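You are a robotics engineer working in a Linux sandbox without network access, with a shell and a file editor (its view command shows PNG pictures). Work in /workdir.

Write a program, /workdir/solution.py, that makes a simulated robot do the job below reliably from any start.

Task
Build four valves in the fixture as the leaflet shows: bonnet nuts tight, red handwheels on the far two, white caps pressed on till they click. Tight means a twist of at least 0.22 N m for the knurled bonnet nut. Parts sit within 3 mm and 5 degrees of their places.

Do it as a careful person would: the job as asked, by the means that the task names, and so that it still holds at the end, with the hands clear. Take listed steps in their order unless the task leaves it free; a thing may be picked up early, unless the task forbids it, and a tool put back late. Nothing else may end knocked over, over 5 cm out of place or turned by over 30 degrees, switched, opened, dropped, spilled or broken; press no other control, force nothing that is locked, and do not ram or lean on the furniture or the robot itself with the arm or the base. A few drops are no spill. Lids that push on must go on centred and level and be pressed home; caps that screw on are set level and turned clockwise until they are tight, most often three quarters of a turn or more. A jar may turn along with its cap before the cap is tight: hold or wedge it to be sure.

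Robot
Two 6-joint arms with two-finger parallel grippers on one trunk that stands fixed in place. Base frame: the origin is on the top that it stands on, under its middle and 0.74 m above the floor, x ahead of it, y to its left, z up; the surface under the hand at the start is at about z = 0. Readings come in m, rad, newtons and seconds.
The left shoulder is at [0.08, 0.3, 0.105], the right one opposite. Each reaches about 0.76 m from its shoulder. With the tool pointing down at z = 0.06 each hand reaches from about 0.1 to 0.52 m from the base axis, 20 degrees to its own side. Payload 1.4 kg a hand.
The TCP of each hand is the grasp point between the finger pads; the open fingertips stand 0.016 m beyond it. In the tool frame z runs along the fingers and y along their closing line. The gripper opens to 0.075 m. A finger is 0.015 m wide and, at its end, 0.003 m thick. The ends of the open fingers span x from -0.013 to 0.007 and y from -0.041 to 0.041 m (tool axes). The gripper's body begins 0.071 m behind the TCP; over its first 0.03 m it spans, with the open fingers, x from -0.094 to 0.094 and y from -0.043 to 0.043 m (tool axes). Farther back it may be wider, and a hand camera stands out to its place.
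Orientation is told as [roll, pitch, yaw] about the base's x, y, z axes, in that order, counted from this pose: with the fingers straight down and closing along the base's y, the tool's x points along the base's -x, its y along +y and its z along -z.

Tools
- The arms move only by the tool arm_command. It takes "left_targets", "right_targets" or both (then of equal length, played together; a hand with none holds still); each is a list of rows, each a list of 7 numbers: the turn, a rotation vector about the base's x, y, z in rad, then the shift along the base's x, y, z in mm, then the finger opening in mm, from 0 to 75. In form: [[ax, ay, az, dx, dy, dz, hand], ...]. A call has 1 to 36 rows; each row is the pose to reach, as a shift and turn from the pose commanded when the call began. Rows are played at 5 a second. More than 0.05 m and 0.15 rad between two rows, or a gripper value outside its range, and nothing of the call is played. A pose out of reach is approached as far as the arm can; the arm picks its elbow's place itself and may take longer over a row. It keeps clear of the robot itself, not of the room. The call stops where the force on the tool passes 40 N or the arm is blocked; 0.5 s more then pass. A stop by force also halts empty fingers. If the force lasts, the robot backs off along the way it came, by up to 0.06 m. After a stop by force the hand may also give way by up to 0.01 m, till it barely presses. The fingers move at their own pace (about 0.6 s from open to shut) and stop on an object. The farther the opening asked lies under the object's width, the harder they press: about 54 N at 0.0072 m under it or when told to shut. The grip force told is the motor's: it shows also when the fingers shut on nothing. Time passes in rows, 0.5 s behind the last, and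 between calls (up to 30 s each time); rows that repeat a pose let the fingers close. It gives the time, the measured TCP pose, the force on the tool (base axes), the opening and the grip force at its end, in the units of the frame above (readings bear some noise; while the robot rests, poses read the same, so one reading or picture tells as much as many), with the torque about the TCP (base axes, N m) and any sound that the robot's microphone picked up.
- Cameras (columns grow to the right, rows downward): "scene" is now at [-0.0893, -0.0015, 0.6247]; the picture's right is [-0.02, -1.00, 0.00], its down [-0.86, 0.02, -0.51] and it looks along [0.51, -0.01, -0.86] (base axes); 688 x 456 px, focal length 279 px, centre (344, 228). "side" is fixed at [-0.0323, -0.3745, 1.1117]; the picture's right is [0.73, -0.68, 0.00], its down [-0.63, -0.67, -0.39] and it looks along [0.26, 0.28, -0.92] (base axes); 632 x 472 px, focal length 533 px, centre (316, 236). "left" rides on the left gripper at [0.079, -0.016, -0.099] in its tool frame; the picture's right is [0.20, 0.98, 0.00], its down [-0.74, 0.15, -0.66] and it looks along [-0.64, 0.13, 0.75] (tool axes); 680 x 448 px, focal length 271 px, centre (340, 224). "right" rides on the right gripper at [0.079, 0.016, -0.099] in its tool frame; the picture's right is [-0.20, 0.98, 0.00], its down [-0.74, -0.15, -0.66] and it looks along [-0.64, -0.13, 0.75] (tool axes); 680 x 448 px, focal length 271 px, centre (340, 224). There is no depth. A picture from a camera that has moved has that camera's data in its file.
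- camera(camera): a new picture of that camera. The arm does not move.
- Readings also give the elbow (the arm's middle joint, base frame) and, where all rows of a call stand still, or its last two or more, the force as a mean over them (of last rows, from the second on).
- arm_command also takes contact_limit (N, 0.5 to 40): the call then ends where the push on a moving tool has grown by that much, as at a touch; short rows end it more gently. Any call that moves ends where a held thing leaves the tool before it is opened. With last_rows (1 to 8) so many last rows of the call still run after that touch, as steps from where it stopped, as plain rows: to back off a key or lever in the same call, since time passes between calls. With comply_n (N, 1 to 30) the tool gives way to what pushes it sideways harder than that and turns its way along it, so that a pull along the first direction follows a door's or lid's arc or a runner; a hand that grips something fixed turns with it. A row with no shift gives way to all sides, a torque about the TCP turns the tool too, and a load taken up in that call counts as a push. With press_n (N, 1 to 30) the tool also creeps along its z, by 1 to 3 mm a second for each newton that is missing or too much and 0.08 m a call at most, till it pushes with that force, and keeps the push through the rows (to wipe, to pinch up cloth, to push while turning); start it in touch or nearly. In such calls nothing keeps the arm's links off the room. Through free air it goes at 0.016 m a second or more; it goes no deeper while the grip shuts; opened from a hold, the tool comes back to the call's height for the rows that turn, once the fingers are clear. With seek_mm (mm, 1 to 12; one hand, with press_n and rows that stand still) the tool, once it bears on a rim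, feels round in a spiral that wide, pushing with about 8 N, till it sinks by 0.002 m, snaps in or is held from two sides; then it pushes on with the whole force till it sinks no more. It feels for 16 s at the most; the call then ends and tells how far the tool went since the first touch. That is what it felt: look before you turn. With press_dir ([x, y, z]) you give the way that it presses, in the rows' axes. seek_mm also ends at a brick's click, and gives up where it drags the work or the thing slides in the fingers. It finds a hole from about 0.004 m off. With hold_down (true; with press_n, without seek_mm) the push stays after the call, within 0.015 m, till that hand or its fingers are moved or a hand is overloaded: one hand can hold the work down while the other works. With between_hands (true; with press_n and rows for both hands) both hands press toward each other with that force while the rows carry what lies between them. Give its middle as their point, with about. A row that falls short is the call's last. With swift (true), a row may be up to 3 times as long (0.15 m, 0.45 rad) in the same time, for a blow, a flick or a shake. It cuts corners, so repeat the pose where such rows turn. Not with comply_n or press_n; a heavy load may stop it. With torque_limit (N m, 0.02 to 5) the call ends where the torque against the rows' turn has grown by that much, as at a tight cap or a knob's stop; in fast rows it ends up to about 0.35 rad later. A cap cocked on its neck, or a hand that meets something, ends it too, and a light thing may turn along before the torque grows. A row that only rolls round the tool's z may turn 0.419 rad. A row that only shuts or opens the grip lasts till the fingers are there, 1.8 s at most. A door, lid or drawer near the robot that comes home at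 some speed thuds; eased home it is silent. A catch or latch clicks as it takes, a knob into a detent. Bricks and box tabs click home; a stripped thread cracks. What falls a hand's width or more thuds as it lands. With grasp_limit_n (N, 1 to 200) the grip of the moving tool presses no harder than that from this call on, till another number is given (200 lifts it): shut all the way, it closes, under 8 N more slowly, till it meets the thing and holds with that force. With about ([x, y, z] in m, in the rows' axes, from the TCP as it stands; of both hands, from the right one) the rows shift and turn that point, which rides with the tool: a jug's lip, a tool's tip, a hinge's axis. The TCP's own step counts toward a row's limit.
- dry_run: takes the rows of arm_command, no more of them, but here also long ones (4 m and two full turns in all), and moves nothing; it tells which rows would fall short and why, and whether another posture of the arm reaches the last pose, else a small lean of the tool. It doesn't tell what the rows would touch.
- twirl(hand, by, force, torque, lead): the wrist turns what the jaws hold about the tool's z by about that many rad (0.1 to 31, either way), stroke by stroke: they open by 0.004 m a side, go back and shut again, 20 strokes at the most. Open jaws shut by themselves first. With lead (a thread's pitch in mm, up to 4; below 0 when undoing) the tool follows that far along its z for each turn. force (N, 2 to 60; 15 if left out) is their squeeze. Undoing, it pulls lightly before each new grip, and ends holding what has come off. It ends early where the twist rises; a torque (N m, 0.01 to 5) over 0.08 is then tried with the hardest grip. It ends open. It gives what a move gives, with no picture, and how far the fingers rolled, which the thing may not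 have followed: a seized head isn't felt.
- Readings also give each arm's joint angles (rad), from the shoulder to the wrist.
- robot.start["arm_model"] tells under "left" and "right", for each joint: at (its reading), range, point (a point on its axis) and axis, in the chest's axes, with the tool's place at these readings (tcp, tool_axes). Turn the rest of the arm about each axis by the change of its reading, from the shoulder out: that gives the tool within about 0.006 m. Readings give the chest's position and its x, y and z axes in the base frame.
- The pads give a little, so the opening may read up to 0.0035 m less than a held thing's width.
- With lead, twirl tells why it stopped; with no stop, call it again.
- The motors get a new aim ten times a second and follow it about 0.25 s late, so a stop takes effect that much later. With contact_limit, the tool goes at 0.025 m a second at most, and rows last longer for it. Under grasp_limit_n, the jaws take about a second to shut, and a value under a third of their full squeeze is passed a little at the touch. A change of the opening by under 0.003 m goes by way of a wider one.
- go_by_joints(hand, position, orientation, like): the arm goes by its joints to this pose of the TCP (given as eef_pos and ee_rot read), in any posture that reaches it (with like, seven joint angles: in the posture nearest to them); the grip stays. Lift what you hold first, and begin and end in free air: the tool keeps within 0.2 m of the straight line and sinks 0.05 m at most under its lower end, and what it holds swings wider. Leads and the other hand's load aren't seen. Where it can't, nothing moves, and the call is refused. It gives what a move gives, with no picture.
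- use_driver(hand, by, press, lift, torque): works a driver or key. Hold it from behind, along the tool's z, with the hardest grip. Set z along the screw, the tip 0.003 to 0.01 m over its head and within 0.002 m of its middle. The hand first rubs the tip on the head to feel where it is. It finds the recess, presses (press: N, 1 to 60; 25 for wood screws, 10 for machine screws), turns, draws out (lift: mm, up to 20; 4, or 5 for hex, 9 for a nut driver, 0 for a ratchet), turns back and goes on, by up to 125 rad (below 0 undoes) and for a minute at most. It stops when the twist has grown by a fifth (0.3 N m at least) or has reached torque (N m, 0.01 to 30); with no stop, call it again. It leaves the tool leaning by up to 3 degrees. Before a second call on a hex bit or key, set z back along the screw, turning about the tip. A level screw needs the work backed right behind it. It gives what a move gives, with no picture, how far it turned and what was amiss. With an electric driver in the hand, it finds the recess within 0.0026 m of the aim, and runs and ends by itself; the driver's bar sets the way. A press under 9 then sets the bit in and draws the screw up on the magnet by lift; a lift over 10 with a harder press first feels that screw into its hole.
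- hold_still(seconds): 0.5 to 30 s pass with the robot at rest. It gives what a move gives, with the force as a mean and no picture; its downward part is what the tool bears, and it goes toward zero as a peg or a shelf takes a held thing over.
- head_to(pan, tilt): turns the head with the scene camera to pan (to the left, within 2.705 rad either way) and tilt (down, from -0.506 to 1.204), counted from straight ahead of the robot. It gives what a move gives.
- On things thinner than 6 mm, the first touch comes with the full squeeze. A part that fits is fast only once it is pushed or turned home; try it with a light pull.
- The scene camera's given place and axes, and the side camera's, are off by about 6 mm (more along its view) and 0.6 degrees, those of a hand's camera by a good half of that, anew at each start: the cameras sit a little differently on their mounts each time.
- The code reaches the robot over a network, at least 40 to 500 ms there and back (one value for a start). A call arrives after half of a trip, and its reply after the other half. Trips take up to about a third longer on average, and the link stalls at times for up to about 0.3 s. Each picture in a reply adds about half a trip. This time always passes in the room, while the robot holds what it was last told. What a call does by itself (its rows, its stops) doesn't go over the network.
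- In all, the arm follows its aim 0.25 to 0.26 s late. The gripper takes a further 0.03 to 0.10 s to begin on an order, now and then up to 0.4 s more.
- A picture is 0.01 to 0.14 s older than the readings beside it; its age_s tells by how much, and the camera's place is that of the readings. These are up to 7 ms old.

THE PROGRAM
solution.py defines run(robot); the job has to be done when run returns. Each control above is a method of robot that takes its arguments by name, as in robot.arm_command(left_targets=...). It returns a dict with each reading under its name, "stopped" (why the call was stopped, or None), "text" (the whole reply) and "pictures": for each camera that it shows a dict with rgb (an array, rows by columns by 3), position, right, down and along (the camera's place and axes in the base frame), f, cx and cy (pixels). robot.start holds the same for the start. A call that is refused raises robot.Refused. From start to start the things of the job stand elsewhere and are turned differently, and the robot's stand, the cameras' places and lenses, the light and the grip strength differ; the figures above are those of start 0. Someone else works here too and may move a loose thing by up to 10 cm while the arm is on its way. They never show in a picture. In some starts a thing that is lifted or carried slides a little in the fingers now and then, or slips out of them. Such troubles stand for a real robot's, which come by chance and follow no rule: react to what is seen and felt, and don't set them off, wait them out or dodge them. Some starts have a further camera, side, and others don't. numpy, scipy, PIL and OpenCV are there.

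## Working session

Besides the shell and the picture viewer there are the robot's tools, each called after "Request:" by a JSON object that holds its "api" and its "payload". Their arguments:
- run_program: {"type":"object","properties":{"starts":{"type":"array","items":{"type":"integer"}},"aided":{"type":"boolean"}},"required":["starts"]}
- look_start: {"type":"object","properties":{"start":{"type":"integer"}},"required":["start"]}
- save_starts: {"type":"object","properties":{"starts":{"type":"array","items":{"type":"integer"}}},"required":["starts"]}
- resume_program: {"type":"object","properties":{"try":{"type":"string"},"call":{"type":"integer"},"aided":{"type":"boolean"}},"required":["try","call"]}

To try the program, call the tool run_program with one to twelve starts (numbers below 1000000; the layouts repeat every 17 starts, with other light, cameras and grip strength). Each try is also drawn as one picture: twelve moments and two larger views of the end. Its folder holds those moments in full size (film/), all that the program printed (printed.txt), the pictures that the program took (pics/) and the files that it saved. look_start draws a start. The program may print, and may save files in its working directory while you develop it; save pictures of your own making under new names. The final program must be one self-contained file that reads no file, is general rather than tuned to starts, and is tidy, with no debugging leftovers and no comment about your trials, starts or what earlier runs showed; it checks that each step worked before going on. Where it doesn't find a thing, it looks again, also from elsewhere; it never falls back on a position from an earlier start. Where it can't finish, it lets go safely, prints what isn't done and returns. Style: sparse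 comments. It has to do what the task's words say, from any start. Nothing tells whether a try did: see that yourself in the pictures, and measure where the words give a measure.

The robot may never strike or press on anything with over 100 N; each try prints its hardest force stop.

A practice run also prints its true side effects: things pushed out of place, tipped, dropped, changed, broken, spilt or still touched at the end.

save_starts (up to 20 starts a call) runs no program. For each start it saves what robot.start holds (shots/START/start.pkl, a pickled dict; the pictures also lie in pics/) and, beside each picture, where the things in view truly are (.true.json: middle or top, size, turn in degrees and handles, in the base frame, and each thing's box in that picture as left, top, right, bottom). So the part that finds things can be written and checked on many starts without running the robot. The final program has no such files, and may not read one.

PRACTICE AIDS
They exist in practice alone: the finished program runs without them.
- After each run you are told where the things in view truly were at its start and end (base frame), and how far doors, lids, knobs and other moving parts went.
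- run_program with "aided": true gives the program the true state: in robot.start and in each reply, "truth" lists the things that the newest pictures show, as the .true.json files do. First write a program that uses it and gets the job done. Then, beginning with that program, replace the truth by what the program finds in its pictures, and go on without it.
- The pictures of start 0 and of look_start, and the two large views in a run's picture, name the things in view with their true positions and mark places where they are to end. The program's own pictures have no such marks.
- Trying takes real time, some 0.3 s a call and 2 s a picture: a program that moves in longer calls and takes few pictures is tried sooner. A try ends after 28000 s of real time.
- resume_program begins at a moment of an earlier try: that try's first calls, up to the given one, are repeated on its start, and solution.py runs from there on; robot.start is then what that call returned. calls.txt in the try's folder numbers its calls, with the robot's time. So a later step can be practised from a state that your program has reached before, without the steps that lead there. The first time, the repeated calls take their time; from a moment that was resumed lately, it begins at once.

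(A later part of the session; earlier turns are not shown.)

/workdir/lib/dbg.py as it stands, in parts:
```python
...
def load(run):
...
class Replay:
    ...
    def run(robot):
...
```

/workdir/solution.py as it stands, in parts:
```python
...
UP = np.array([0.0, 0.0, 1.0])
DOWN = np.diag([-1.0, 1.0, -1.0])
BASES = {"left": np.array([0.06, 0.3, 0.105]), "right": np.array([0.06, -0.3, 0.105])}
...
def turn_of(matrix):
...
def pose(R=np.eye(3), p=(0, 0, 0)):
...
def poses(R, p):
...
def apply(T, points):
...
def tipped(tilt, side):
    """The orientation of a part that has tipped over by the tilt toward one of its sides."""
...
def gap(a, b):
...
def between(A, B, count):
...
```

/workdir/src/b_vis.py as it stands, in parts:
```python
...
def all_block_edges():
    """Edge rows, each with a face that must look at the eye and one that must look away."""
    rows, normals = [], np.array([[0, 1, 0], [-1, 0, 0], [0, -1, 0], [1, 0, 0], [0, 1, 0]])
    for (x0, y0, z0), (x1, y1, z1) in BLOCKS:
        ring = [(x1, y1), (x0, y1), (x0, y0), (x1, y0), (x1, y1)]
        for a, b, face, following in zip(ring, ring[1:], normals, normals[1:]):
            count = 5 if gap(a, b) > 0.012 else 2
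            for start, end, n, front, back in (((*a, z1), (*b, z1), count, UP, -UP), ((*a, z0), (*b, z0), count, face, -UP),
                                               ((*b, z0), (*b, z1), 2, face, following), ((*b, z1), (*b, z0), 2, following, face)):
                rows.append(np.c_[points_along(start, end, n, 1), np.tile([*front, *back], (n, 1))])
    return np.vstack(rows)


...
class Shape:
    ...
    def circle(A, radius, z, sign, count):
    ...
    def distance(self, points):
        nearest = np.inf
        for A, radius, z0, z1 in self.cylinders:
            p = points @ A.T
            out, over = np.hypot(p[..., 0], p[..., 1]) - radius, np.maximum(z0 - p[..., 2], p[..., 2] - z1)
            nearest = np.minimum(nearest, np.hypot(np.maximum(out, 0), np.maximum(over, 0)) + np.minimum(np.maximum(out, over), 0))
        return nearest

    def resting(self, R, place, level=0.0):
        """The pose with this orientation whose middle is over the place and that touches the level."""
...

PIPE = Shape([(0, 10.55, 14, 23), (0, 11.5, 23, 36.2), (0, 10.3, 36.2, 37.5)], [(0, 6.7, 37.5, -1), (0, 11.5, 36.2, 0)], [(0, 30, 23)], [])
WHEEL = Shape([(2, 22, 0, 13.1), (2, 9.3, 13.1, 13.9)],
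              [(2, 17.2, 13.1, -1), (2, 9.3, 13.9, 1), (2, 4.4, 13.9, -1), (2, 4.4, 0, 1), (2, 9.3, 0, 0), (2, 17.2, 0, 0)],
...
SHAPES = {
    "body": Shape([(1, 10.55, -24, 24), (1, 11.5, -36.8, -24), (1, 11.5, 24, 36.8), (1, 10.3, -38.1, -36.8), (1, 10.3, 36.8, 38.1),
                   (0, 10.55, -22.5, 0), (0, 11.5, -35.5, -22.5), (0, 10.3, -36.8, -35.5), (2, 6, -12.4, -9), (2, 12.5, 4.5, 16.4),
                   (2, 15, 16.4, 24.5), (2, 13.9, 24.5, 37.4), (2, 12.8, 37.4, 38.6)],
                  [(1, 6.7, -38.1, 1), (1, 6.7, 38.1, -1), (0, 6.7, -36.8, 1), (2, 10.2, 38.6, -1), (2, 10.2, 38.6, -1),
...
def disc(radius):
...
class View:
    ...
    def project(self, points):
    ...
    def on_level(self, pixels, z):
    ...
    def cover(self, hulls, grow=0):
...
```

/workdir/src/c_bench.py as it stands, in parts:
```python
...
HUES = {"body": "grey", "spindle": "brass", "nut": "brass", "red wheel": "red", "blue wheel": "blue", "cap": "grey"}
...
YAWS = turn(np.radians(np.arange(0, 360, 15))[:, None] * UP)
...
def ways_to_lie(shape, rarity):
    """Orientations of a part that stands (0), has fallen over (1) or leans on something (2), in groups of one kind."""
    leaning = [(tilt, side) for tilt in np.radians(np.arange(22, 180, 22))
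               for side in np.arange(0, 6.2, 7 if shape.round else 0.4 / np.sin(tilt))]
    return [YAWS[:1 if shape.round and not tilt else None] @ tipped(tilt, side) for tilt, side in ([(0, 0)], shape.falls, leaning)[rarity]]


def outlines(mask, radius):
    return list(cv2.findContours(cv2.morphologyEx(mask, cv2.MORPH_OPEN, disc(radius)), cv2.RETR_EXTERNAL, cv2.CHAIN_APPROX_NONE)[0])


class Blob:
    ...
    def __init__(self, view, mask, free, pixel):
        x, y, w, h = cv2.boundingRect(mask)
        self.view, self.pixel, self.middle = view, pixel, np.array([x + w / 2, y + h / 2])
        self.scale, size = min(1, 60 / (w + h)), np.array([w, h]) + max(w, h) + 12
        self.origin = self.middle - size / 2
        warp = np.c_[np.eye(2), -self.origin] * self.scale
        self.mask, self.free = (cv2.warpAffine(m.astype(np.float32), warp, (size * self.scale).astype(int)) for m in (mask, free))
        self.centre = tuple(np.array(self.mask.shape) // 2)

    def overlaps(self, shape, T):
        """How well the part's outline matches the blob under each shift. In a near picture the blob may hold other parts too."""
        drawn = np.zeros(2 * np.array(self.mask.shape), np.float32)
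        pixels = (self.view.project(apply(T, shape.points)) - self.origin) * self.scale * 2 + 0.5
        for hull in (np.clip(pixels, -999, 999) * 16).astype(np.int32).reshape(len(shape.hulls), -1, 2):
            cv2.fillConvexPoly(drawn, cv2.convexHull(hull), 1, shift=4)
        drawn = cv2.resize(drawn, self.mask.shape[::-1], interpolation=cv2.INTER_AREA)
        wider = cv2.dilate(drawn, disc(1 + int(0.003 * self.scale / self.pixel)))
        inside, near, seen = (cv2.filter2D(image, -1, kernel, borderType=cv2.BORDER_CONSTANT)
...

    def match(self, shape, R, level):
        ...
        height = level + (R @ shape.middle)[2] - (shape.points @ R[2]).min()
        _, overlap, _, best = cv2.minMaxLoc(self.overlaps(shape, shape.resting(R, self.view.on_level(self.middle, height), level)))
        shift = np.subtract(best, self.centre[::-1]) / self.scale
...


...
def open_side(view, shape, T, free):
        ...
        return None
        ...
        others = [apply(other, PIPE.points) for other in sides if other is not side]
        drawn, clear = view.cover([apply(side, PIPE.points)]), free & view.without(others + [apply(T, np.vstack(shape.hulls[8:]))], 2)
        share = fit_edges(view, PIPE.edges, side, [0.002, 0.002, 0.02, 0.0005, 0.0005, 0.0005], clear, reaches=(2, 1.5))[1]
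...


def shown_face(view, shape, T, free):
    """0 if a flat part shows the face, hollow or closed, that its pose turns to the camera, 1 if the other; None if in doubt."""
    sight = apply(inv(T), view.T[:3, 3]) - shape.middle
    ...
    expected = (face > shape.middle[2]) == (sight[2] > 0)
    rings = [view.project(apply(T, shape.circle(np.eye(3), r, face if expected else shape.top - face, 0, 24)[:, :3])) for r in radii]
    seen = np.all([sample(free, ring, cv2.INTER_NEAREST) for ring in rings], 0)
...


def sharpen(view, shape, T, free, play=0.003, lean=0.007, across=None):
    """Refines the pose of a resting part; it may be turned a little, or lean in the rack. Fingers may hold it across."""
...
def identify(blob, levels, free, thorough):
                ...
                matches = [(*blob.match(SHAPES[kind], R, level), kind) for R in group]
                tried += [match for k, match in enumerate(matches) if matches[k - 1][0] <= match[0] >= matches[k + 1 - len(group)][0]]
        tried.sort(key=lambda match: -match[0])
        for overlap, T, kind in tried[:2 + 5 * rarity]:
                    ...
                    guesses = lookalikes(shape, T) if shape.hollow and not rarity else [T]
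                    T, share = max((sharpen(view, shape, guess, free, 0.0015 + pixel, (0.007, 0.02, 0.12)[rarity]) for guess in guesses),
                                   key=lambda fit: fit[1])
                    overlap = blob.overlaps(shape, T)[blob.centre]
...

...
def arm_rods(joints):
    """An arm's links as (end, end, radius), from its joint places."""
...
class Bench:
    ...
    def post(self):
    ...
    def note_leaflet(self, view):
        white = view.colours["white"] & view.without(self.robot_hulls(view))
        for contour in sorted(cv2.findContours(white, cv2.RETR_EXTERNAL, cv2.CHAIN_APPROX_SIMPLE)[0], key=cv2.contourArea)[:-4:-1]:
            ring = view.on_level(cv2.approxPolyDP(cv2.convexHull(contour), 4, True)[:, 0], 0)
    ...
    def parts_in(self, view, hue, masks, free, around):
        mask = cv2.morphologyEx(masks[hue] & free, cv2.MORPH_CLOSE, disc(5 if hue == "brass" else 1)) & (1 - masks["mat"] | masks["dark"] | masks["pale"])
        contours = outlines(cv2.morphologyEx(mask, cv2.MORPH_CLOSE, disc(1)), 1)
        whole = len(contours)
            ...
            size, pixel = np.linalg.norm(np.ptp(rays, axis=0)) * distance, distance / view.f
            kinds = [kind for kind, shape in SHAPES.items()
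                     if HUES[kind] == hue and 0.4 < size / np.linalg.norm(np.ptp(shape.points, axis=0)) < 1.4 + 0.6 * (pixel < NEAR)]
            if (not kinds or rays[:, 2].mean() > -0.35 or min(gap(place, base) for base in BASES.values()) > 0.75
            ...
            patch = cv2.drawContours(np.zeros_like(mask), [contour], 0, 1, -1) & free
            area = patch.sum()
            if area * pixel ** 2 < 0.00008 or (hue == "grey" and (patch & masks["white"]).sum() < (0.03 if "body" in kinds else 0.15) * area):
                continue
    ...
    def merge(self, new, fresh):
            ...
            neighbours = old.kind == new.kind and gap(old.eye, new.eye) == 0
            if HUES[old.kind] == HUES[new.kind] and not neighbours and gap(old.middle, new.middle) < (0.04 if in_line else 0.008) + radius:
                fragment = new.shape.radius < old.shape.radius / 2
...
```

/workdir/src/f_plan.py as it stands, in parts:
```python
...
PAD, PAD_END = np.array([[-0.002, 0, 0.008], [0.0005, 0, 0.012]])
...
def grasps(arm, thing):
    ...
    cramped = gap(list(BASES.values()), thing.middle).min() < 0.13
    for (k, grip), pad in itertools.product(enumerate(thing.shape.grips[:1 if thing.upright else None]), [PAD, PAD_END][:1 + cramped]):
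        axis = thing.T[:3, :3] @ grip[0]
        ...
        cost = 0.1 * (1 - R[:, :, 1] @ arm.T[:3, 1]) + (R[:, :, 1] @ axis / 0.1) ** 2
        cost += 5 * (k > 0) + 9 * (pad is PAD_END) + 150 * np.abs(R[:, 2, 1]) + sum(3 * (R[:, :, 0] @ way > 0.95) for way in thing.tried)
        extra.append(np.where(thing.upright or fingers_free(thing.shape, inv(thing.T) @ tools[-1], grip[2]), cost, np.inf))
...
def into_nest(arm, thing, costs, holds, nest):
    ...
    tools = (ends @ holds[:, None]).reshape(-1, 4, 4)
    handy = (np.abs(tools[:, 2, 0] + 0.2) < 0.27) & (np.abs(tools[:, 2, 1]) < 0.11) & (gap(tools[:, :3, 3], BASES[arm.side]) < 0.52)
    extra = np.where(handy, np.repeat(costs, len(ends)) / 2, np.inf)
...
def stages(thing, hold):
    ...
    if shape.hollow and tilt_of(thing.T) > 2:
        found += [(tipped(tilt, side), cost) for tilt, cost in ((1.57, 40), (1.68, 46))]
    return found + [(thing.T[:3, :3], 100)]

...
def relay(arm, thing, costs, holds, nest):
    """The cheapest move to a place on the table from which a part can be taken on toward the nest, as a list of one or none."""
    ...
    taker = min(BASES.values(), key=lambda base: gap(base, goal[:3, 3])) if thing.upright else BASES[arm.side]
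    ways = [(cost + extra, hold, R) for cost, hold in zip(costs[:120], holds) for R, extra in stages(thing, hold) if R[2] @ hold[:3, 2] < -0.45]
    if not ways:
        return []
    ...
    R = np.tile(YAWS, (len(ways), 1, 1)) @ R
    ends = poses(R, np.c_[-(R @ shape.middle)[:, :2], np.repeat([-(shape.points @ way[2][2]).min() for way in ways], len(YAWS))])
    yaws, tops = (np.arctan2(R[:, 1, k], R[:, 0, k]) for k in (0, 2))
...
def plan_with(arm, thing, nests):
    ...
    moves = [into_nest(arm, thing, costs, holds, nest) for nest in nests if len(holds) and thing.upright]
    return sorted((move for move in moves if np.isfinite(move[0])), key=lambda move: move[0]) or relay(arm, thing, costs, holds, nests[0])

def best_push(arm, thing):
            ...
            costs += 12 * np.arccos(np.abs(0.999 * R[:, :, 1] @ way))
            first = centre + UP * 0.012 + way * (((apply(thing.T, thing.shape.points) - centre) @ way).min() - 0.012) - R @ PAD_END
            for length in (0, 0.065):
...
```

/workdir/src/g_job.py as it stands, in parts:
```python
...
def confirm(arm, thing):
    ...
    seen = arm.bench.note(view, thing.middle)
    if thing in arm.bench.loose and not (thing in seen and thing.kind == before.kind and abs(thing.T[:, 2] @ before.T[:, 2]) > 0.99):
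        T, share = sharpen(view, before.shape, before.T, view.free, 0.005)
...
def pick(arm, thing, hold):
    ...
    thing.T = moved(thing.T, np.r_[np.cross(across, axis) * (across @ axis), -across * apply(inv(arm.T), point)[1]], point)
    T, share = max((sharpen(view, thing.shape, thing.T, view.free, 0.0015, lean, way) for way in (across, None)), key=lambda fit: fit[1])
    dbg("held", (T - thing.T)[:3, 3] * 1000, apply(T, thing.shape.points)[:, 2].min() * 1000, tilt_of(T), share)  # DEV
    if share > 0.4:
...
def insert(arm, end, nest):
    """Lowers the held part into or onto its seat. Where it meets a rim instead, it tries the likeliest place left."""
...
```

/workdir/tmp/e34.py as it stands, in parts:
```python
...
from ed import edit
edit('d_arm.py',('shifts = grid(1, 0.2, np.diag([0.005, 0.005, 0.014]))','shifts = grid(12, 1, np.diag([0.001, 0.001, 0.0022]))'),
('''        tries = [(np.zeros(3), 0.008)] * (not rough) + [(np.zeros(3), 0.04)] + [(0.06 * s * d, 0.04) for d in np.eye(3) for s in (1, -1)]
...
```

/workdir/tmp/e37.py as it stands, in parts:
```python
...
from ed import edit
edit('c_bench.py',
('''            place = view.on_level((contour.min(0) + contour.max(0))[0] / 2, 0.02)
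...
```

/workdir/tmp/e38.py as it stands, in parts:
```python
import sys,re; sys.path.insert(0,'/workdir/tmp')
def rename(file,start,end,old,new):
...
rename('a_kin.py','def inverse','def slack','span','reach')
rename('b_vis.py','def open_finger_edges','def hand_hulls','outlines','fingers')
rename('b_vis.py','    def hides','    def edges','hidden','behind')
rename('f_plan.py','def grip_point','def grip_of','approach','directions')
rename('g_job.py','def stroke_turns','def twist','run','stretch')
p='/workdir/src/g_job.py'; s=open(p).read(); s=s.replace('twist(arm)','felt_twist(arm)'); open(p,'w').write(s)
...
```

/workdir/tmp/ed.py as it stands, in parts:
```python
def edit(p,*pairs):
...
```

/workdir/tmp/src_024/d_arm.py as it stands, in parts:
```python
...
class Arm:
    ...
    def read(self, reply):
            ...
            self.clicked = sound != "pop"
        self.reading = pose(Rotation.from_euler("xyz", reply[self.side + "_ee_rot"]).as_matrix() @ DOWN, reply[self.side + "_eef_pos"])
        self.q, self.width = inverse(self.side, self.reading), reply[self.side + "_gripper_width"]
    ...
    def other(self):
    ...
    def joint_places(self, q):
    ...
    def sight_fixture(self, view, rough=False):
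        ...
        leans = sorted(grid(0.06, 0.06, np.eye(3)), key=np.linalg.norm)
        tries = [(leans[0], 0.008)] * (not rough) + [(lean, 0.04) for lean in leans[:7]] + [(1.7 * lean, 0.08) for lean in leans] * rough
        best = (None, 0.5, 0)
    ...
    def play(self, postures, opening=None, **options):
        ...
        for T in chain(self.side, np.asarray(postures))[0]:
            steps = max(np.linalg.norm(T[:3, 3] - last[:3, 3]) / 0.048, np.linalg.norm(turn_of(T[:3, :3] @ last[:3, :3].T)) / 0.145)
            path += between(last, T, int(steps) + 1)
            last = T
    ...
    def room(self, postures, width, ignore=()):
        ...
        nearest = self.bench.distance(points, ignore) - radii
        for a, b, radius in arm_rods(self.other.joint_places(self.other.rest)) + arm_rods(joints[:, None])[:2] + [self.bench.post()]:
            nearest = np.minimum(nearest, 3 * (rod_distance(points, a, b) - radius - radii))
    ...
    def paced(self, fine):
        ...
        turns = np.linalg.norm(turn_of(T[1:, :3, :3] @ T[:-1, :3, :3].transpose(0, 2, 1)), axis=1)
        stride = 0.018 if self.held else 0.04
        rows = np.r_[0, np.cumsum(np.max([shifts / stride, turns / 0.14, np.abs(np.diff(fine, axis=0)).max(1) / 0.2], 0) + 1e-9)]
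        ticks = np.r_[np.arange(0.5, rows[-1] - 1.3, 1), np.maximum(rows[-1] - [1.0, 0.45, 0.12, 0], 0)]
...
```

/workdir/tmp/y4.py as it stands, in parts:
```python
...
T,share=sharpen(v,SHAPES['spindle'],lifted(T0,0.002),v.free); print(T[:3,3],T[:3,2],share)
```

```bash
cd /workdir && cp solution.py tmp/before_wrap.py && cat > tmp/e39.py <<'EOF'
import sys; sys.path.insert(0,'/workdir/tmp')
from ed import edit
edit('b_vis.py',
("((*b, z0), (*b, z1), 2, face, following), ((*b, z1)","((*b, z0), (*b, z1), 2, face, following),\n"+" "*47+"((*b, z1)"),
("            nearest = np.minimum(nearest, np.hypot(np.maximum(out, 0), np.maximum(over, 0)) + np.minimum(np.maximum(out, over), 0))",
 "            outside, inside = np.hypot(np.maximum(out, 0), np.maximum(over, 0)), np.minimum(np.maximum(out, over), 0)\n            nearest = np.minimum(nearest, outside + inside)"),
("(0, 10.3, 36.2, 37.5)], [(0, 6.7","(0, 10.3, 36.2, 37.5)],\n             [(0, 6.7"),
("""(1, 10.3, -38.1, -36.8), (1, 10.3, 36.8, 38.1),
                   (0, 10.55, -22.5, 0), (0, 11.5, -35.5, -22.5), (0, 10.3, -36.8, -35.5), (2, 6, -12.4, -9), (2, 12.5, 4.5, 16.4),
                   (2, 15,""","""(1, 10.3, -38.1, -36.8),
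                   (1, 10.3, 36.8, 38.1), (0, 10.55, -22.5, 0), (0, 11.5, -35.5, -22.5), (0, 10.3, -36.8, -35.5),
                   (2, 6, -12.4, -9), (2, 12.5, 4.5, 16.4), (2, 15,"""))
edit('c_bench.py',
("tipped(tilt, side) for tilt, side in ([(0, 0)]","tipped(tilt, side)\n            for tilt, side in ([(0, 0)]"),
("    return list(cv2.findContours(cv2.morphologyEx(mask, cv2.MORPH_OPEN, disc(radius)), cv2.RETR","    opened = cv2.morphologyEx(mask, cv2.MORPH_OPEN, disc(radius))\n    return list(cv2.findContours(opened, cv2.RETR"),
(".astype(int)) for m in (mask, free))",".astype(int))\n                                for m in (mask, free))"),
("How well the part's outline matches the blob under each shift. In a near picture the blob may hold other parts too.","How well the part's outline matches the blob under each shift. A near blob may hold other parts too."),
("        _, overlap, _, best = cv2.minMaxLoc(self.overlaps(shape, shape.resting(R, self.view.on_level(self.middle, height), level)))",
 "        guess = shape.resting(R, self.view.on_level(self.middle, height), level)\n        _, overlap, _, best = cv2.minMaxLoc(self.overlaps(shape, guess))"),
("        drawn, clear = view.cover([apply(side, PIPE.points)]), free &","        drawn = view.cover([apply(side, PIPE.points)])\n        clear = free &"),
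("0 if a flat part shows the face, hollow or closed, that its pose turns to the camera, 1 if the other; None if in doubt.","0 if a flat part shows the face that its pose turns to the camera, 1 if the other; None if in doubt."),
("    rings = [view.project(apply(T, shape.circle(np.eye(3), r, face if expected else shape.top - face, 0, 24)","    height = face if expected else shape.top - face\n    rings = [view.project(apply(T, shape.circle(np.eye(3), r, height, 0, 24)"),
("enumerate(matches) if matches","enumerate(matches)\n                          if matches"),
("""                    T, share = max((sharpen(view, shape, guess, free, 0.0015 + pixel, (0.007, 0.02, 0.12)[rarity]) for guess in guesses),
                                   key=lambda fit: fit[1])""","""                    T, share = max((sharpen(view, shape, guess, free, 0.0015 + pixel, (0.007, 0.02, 0.12)[rarity])
                                    for guess in guesses), key=lambda fit: fit[1])"""),
("        for contour in sorted(cv2.findContours(white, cv2.RETR_EXTERNAL, cv2.CHAIN_APPROX_SIMPLE)[0], key","        contours = cv2.findContours(white, cv2.RETR_EXTERNAL, cv2.CHAIN_APPROX_SIMPLE)[0]\n        for contour in sorted(contours, key"),
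(""" else 1)) & (1 - masks["mat"] | masks["dark"] | masks["pale"])""",""" else 1))\n        mask &= (1 - masks["mat"]) | masks["dark"] | masks["pale"]"""),
("""SHAPES.items()
                     if HUES[kind] == hue and 0.4""","""SHAPES.items() if HUES[kind] == hue
                     and 0.4"""),
("""            area = patch.sum()
            if area * pixel ** 2 < 0.00008 or (hue == "grey" and (patch & masks["white"]).sum() <""","""            area, white = patch.sum(), (patch & masks["white"]).sum()
            if area * pixel ** 2 < 0.00008 or (hue == "grey" and white <"""),
("""            if HUES[old.kind] == HUES[new.kind] and not neighbours and gap(old.middle, new.middle) < (0.04 if in_line else 0.008) + radius:""",
"""            close = gap(old.middle, new.middle) < (0.04 if in_line else 0.008) + radius
            if HUES[old.kind] == HUES[new.kind] and close and not neighbours:"""))
edit('d_arm.py',
("""        self.reading = pose(Rotation.from_euler("xyz", reply[self.side + "_ee_rot"]).as_matrix() @ DOWN, reply""","""        R = Rotation.from_euler("xyz", reply[self.side + "_ee_rot"]).as_matrix()
        self.reading = pose(R @ DOWN, reply"""),
(" + [(1.7 * lean, 0.08) for lean in leans] * rough","\n        tries += [(1.7 * lean, 0.08) for lean in leans] * rough"),
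("""            steps = max(np.linalg.norm(T[:3, 3] - last[:3, 3]) / 0.048, np.linalg.norm(turn_of(T[:3, :3] @ last[:3, :3].T)) / 0.145)
            path += between(last, T, int(steps) + 1)""","""            shift, angle = np.linalg.norm([T[:3, 3] - last[:3, 3], turn_of(T[:3, :3] @ last[:3, :3].T)], axis=1)
            path += between(last, T, int(max(shift / 0.048, angle / 0.145)) + 1)"""),
("        for a, b, radius in arm_rods(self.other.joint_places(self.other.rest)) + arm_rods(joints[:, None])[:2] + [self.bench.post()]:",
 "        rods = arm_rods(self.other.joint_places(self.other.rest)) + arm_rods(joints[:, None])[:2] + [self.bench.post()]\n        for a, b, radius in rods:"),
("""        stride = 0.018 if self.held else 0.04
        rows = np.r_[0, np.cumsum(np.max([shifts / stride, turns / 0.14, np.abs(np.diff(fine, axis=0)).max(1) / 0.2]""","""        swings, stride = np.abs(np.diff(fine, axis=0)).max(1), 0.018 if self.held else 0.04
        rows = np.r_[0, np.cumsum(np.max([shifts / stride, turns / 0.14, swings / 0.2]"""))
edit('f_plan.py',
("    for (k, grip), pad in itertools.product(enumerate(thing.shape.grips[:1 if thing.upright else None]), ","    grips = thing.shape.grips[:1 if thing.upright else None]\n    for (k, grip), pad in itertools.product(enumerate(grips), "),
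(" + sum(3 * (R[:, :, 0] @ way","\n        cost += sum(3 * (R[:, :, 0] @ way"),
(" & (gap(tools[:, :3, 3], BASES[arm.side]) < 0.52)","\n    handy &= gap(tools[:, :3, 3], BASES[arm.side]) < 0.52"),
("zip(costs[:120], holds) for R","zip(costs[:120], holds)\n            for R"),
("    ends = poses(R, np.c_[-(R @ shape.middle)[:, :2], np.repeat([-(shape.points @ way[2][2]).min() for way in ways], len(YAWS))])",
 "    heights = np.repeat([-(shape.points @ way[2][2]).min() for way in ways], len(YAWS))\n    ends = poses(R, np.c_[-(R @ shape.middle)[:, :2], heights])"),
("    return sorted((move for move in moves if np.isfinite(move[0])), key=lambda move: move[0]) or relay(","    moves = sorted((move for move in moves if np.isfinite(move[0])), key=lambda move: move[0])\n    return moves or relay("),
("            first = centre + UP * 0.012 + way * (((apply(thing.T, thing.shape.points) - centre) @ way).min() - 0.012) - R @ PAD_END",
 "            rear = ((apply(thing.T, thing.shape.points) - centre) @ way).min()\n            first = centre + UP * 0.012 + way * (rear - 0.012) - R @ PAD_END"))
edit('g_job.py',
("    if thing in arm.bench.loose and not (thing in seen and thing.kind == before.kind and abs(thing.T[:, 2] @ before.T[:, 2]) > 0.99):",
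 "    same = thing in seen and thing.kind == before.kind and abs(thing.T[:, 2] @ before.T[:, 2]) > 0.99\n    if thing in arm.bench.loose and not same:"),
("for way in (across, None)), key=lambda fit: fit[1])","for way in (across, None)),\n                   key=lambda fit: fit[1])"))
EOF
python3 tmp/e39.py && python3 build.py final && python3 tmp/lint.py && cd tmp && python3 y4.py | grep "^\[(" && cat > y5.py <<'EOF'
# replay the opening of a logged run through the final file and the one before wrapping; compare the commands
import sys,importlib.util; sys.path[:0]=['/workdir/lib']
import os; os.environ['OPENBLAS_NUM_THREADS']='1'
from dbg import *
def mod(p):
    s=importlib.util.spec_from_file_location('m',p); m=importlib.util.module_from_spec(s); s.loader.exec_module(m); return m
L=load(sys.argv[1])
class Cmp(Replay):
    def __getattr__(s,name):
        f=Replay.__getattr__(s,name)
        def call(**kw):
            o=f(**kw)
            for k,v in kw.items():
                w=s.L[s.n][1].get(k)
                if k.endswith('targets') and (np.shape(v)!=np.shape(w) or np.abs(np.array(v)-w).max()>0.5): print('differs',s.n,name,np.shape(v),np.shape(w),np.abs(np.array(v[-1])-w[-1]).max() if w else None)
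            return o
        return call
try: mod('/workdir/solution.py').run(Cmp(L))
except Done as e: print('ended',e)
EOF
time timeout 560 python3 y5.py 025_start1004 | tail -20
```

```text
unused top run
unused local fit_mount eye
1884 lines; longest [126, 126, 126, 127, 127, 127, 127, 127, 128, 128, 128, 128] over130 0
[('spindle', array([0.417, 0.03 , 0.003]), np.float64(8.197554864467214), np.float64(0.9081817963139328)), ('nut', array([ 0.45 , -0.096,  0.   ]), np.float64(0.09753026700741015), np.float64(1.0524745400603468))]
[('spindle', array([0.421, 0.041, 0.003]), np.float64(8.343140012166083), np.float64(0.9004360045024833)), ('nut', array([ 0.455, -0.087, -0.   ]), np.float64(0.043064594030799486), np.float64(0.9464444693668297))]
body: done
spindle: done
nut: done
red wheel: done
blue wheel: done
cap: done
real	1m58.951s
user	1m57.388s
sys	0m1.345s
```

```bash
cd /workdir && rm -rf tmp/src_027 && cp -r src tmp/src_027 && cp solution.py tmp/final_027.py && md5sum solution.py && head -14 solution.py
```

```text
84b1c5ac7efc50520391cbd28366138b  solution.py
"""Builds four three-way valves in the fixture: bodies, spindles, bonnet nuts, handwheels, caps."""
import contextlib
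import functools
import itertools
import re

import cv2
import numpy as np
from scipy.optimize import least_squares
from scipy.spatial.transform import Rotation

cv2.setNumThreads(1)

# ---------------------------------------------------------------- geometry and kinematics
```

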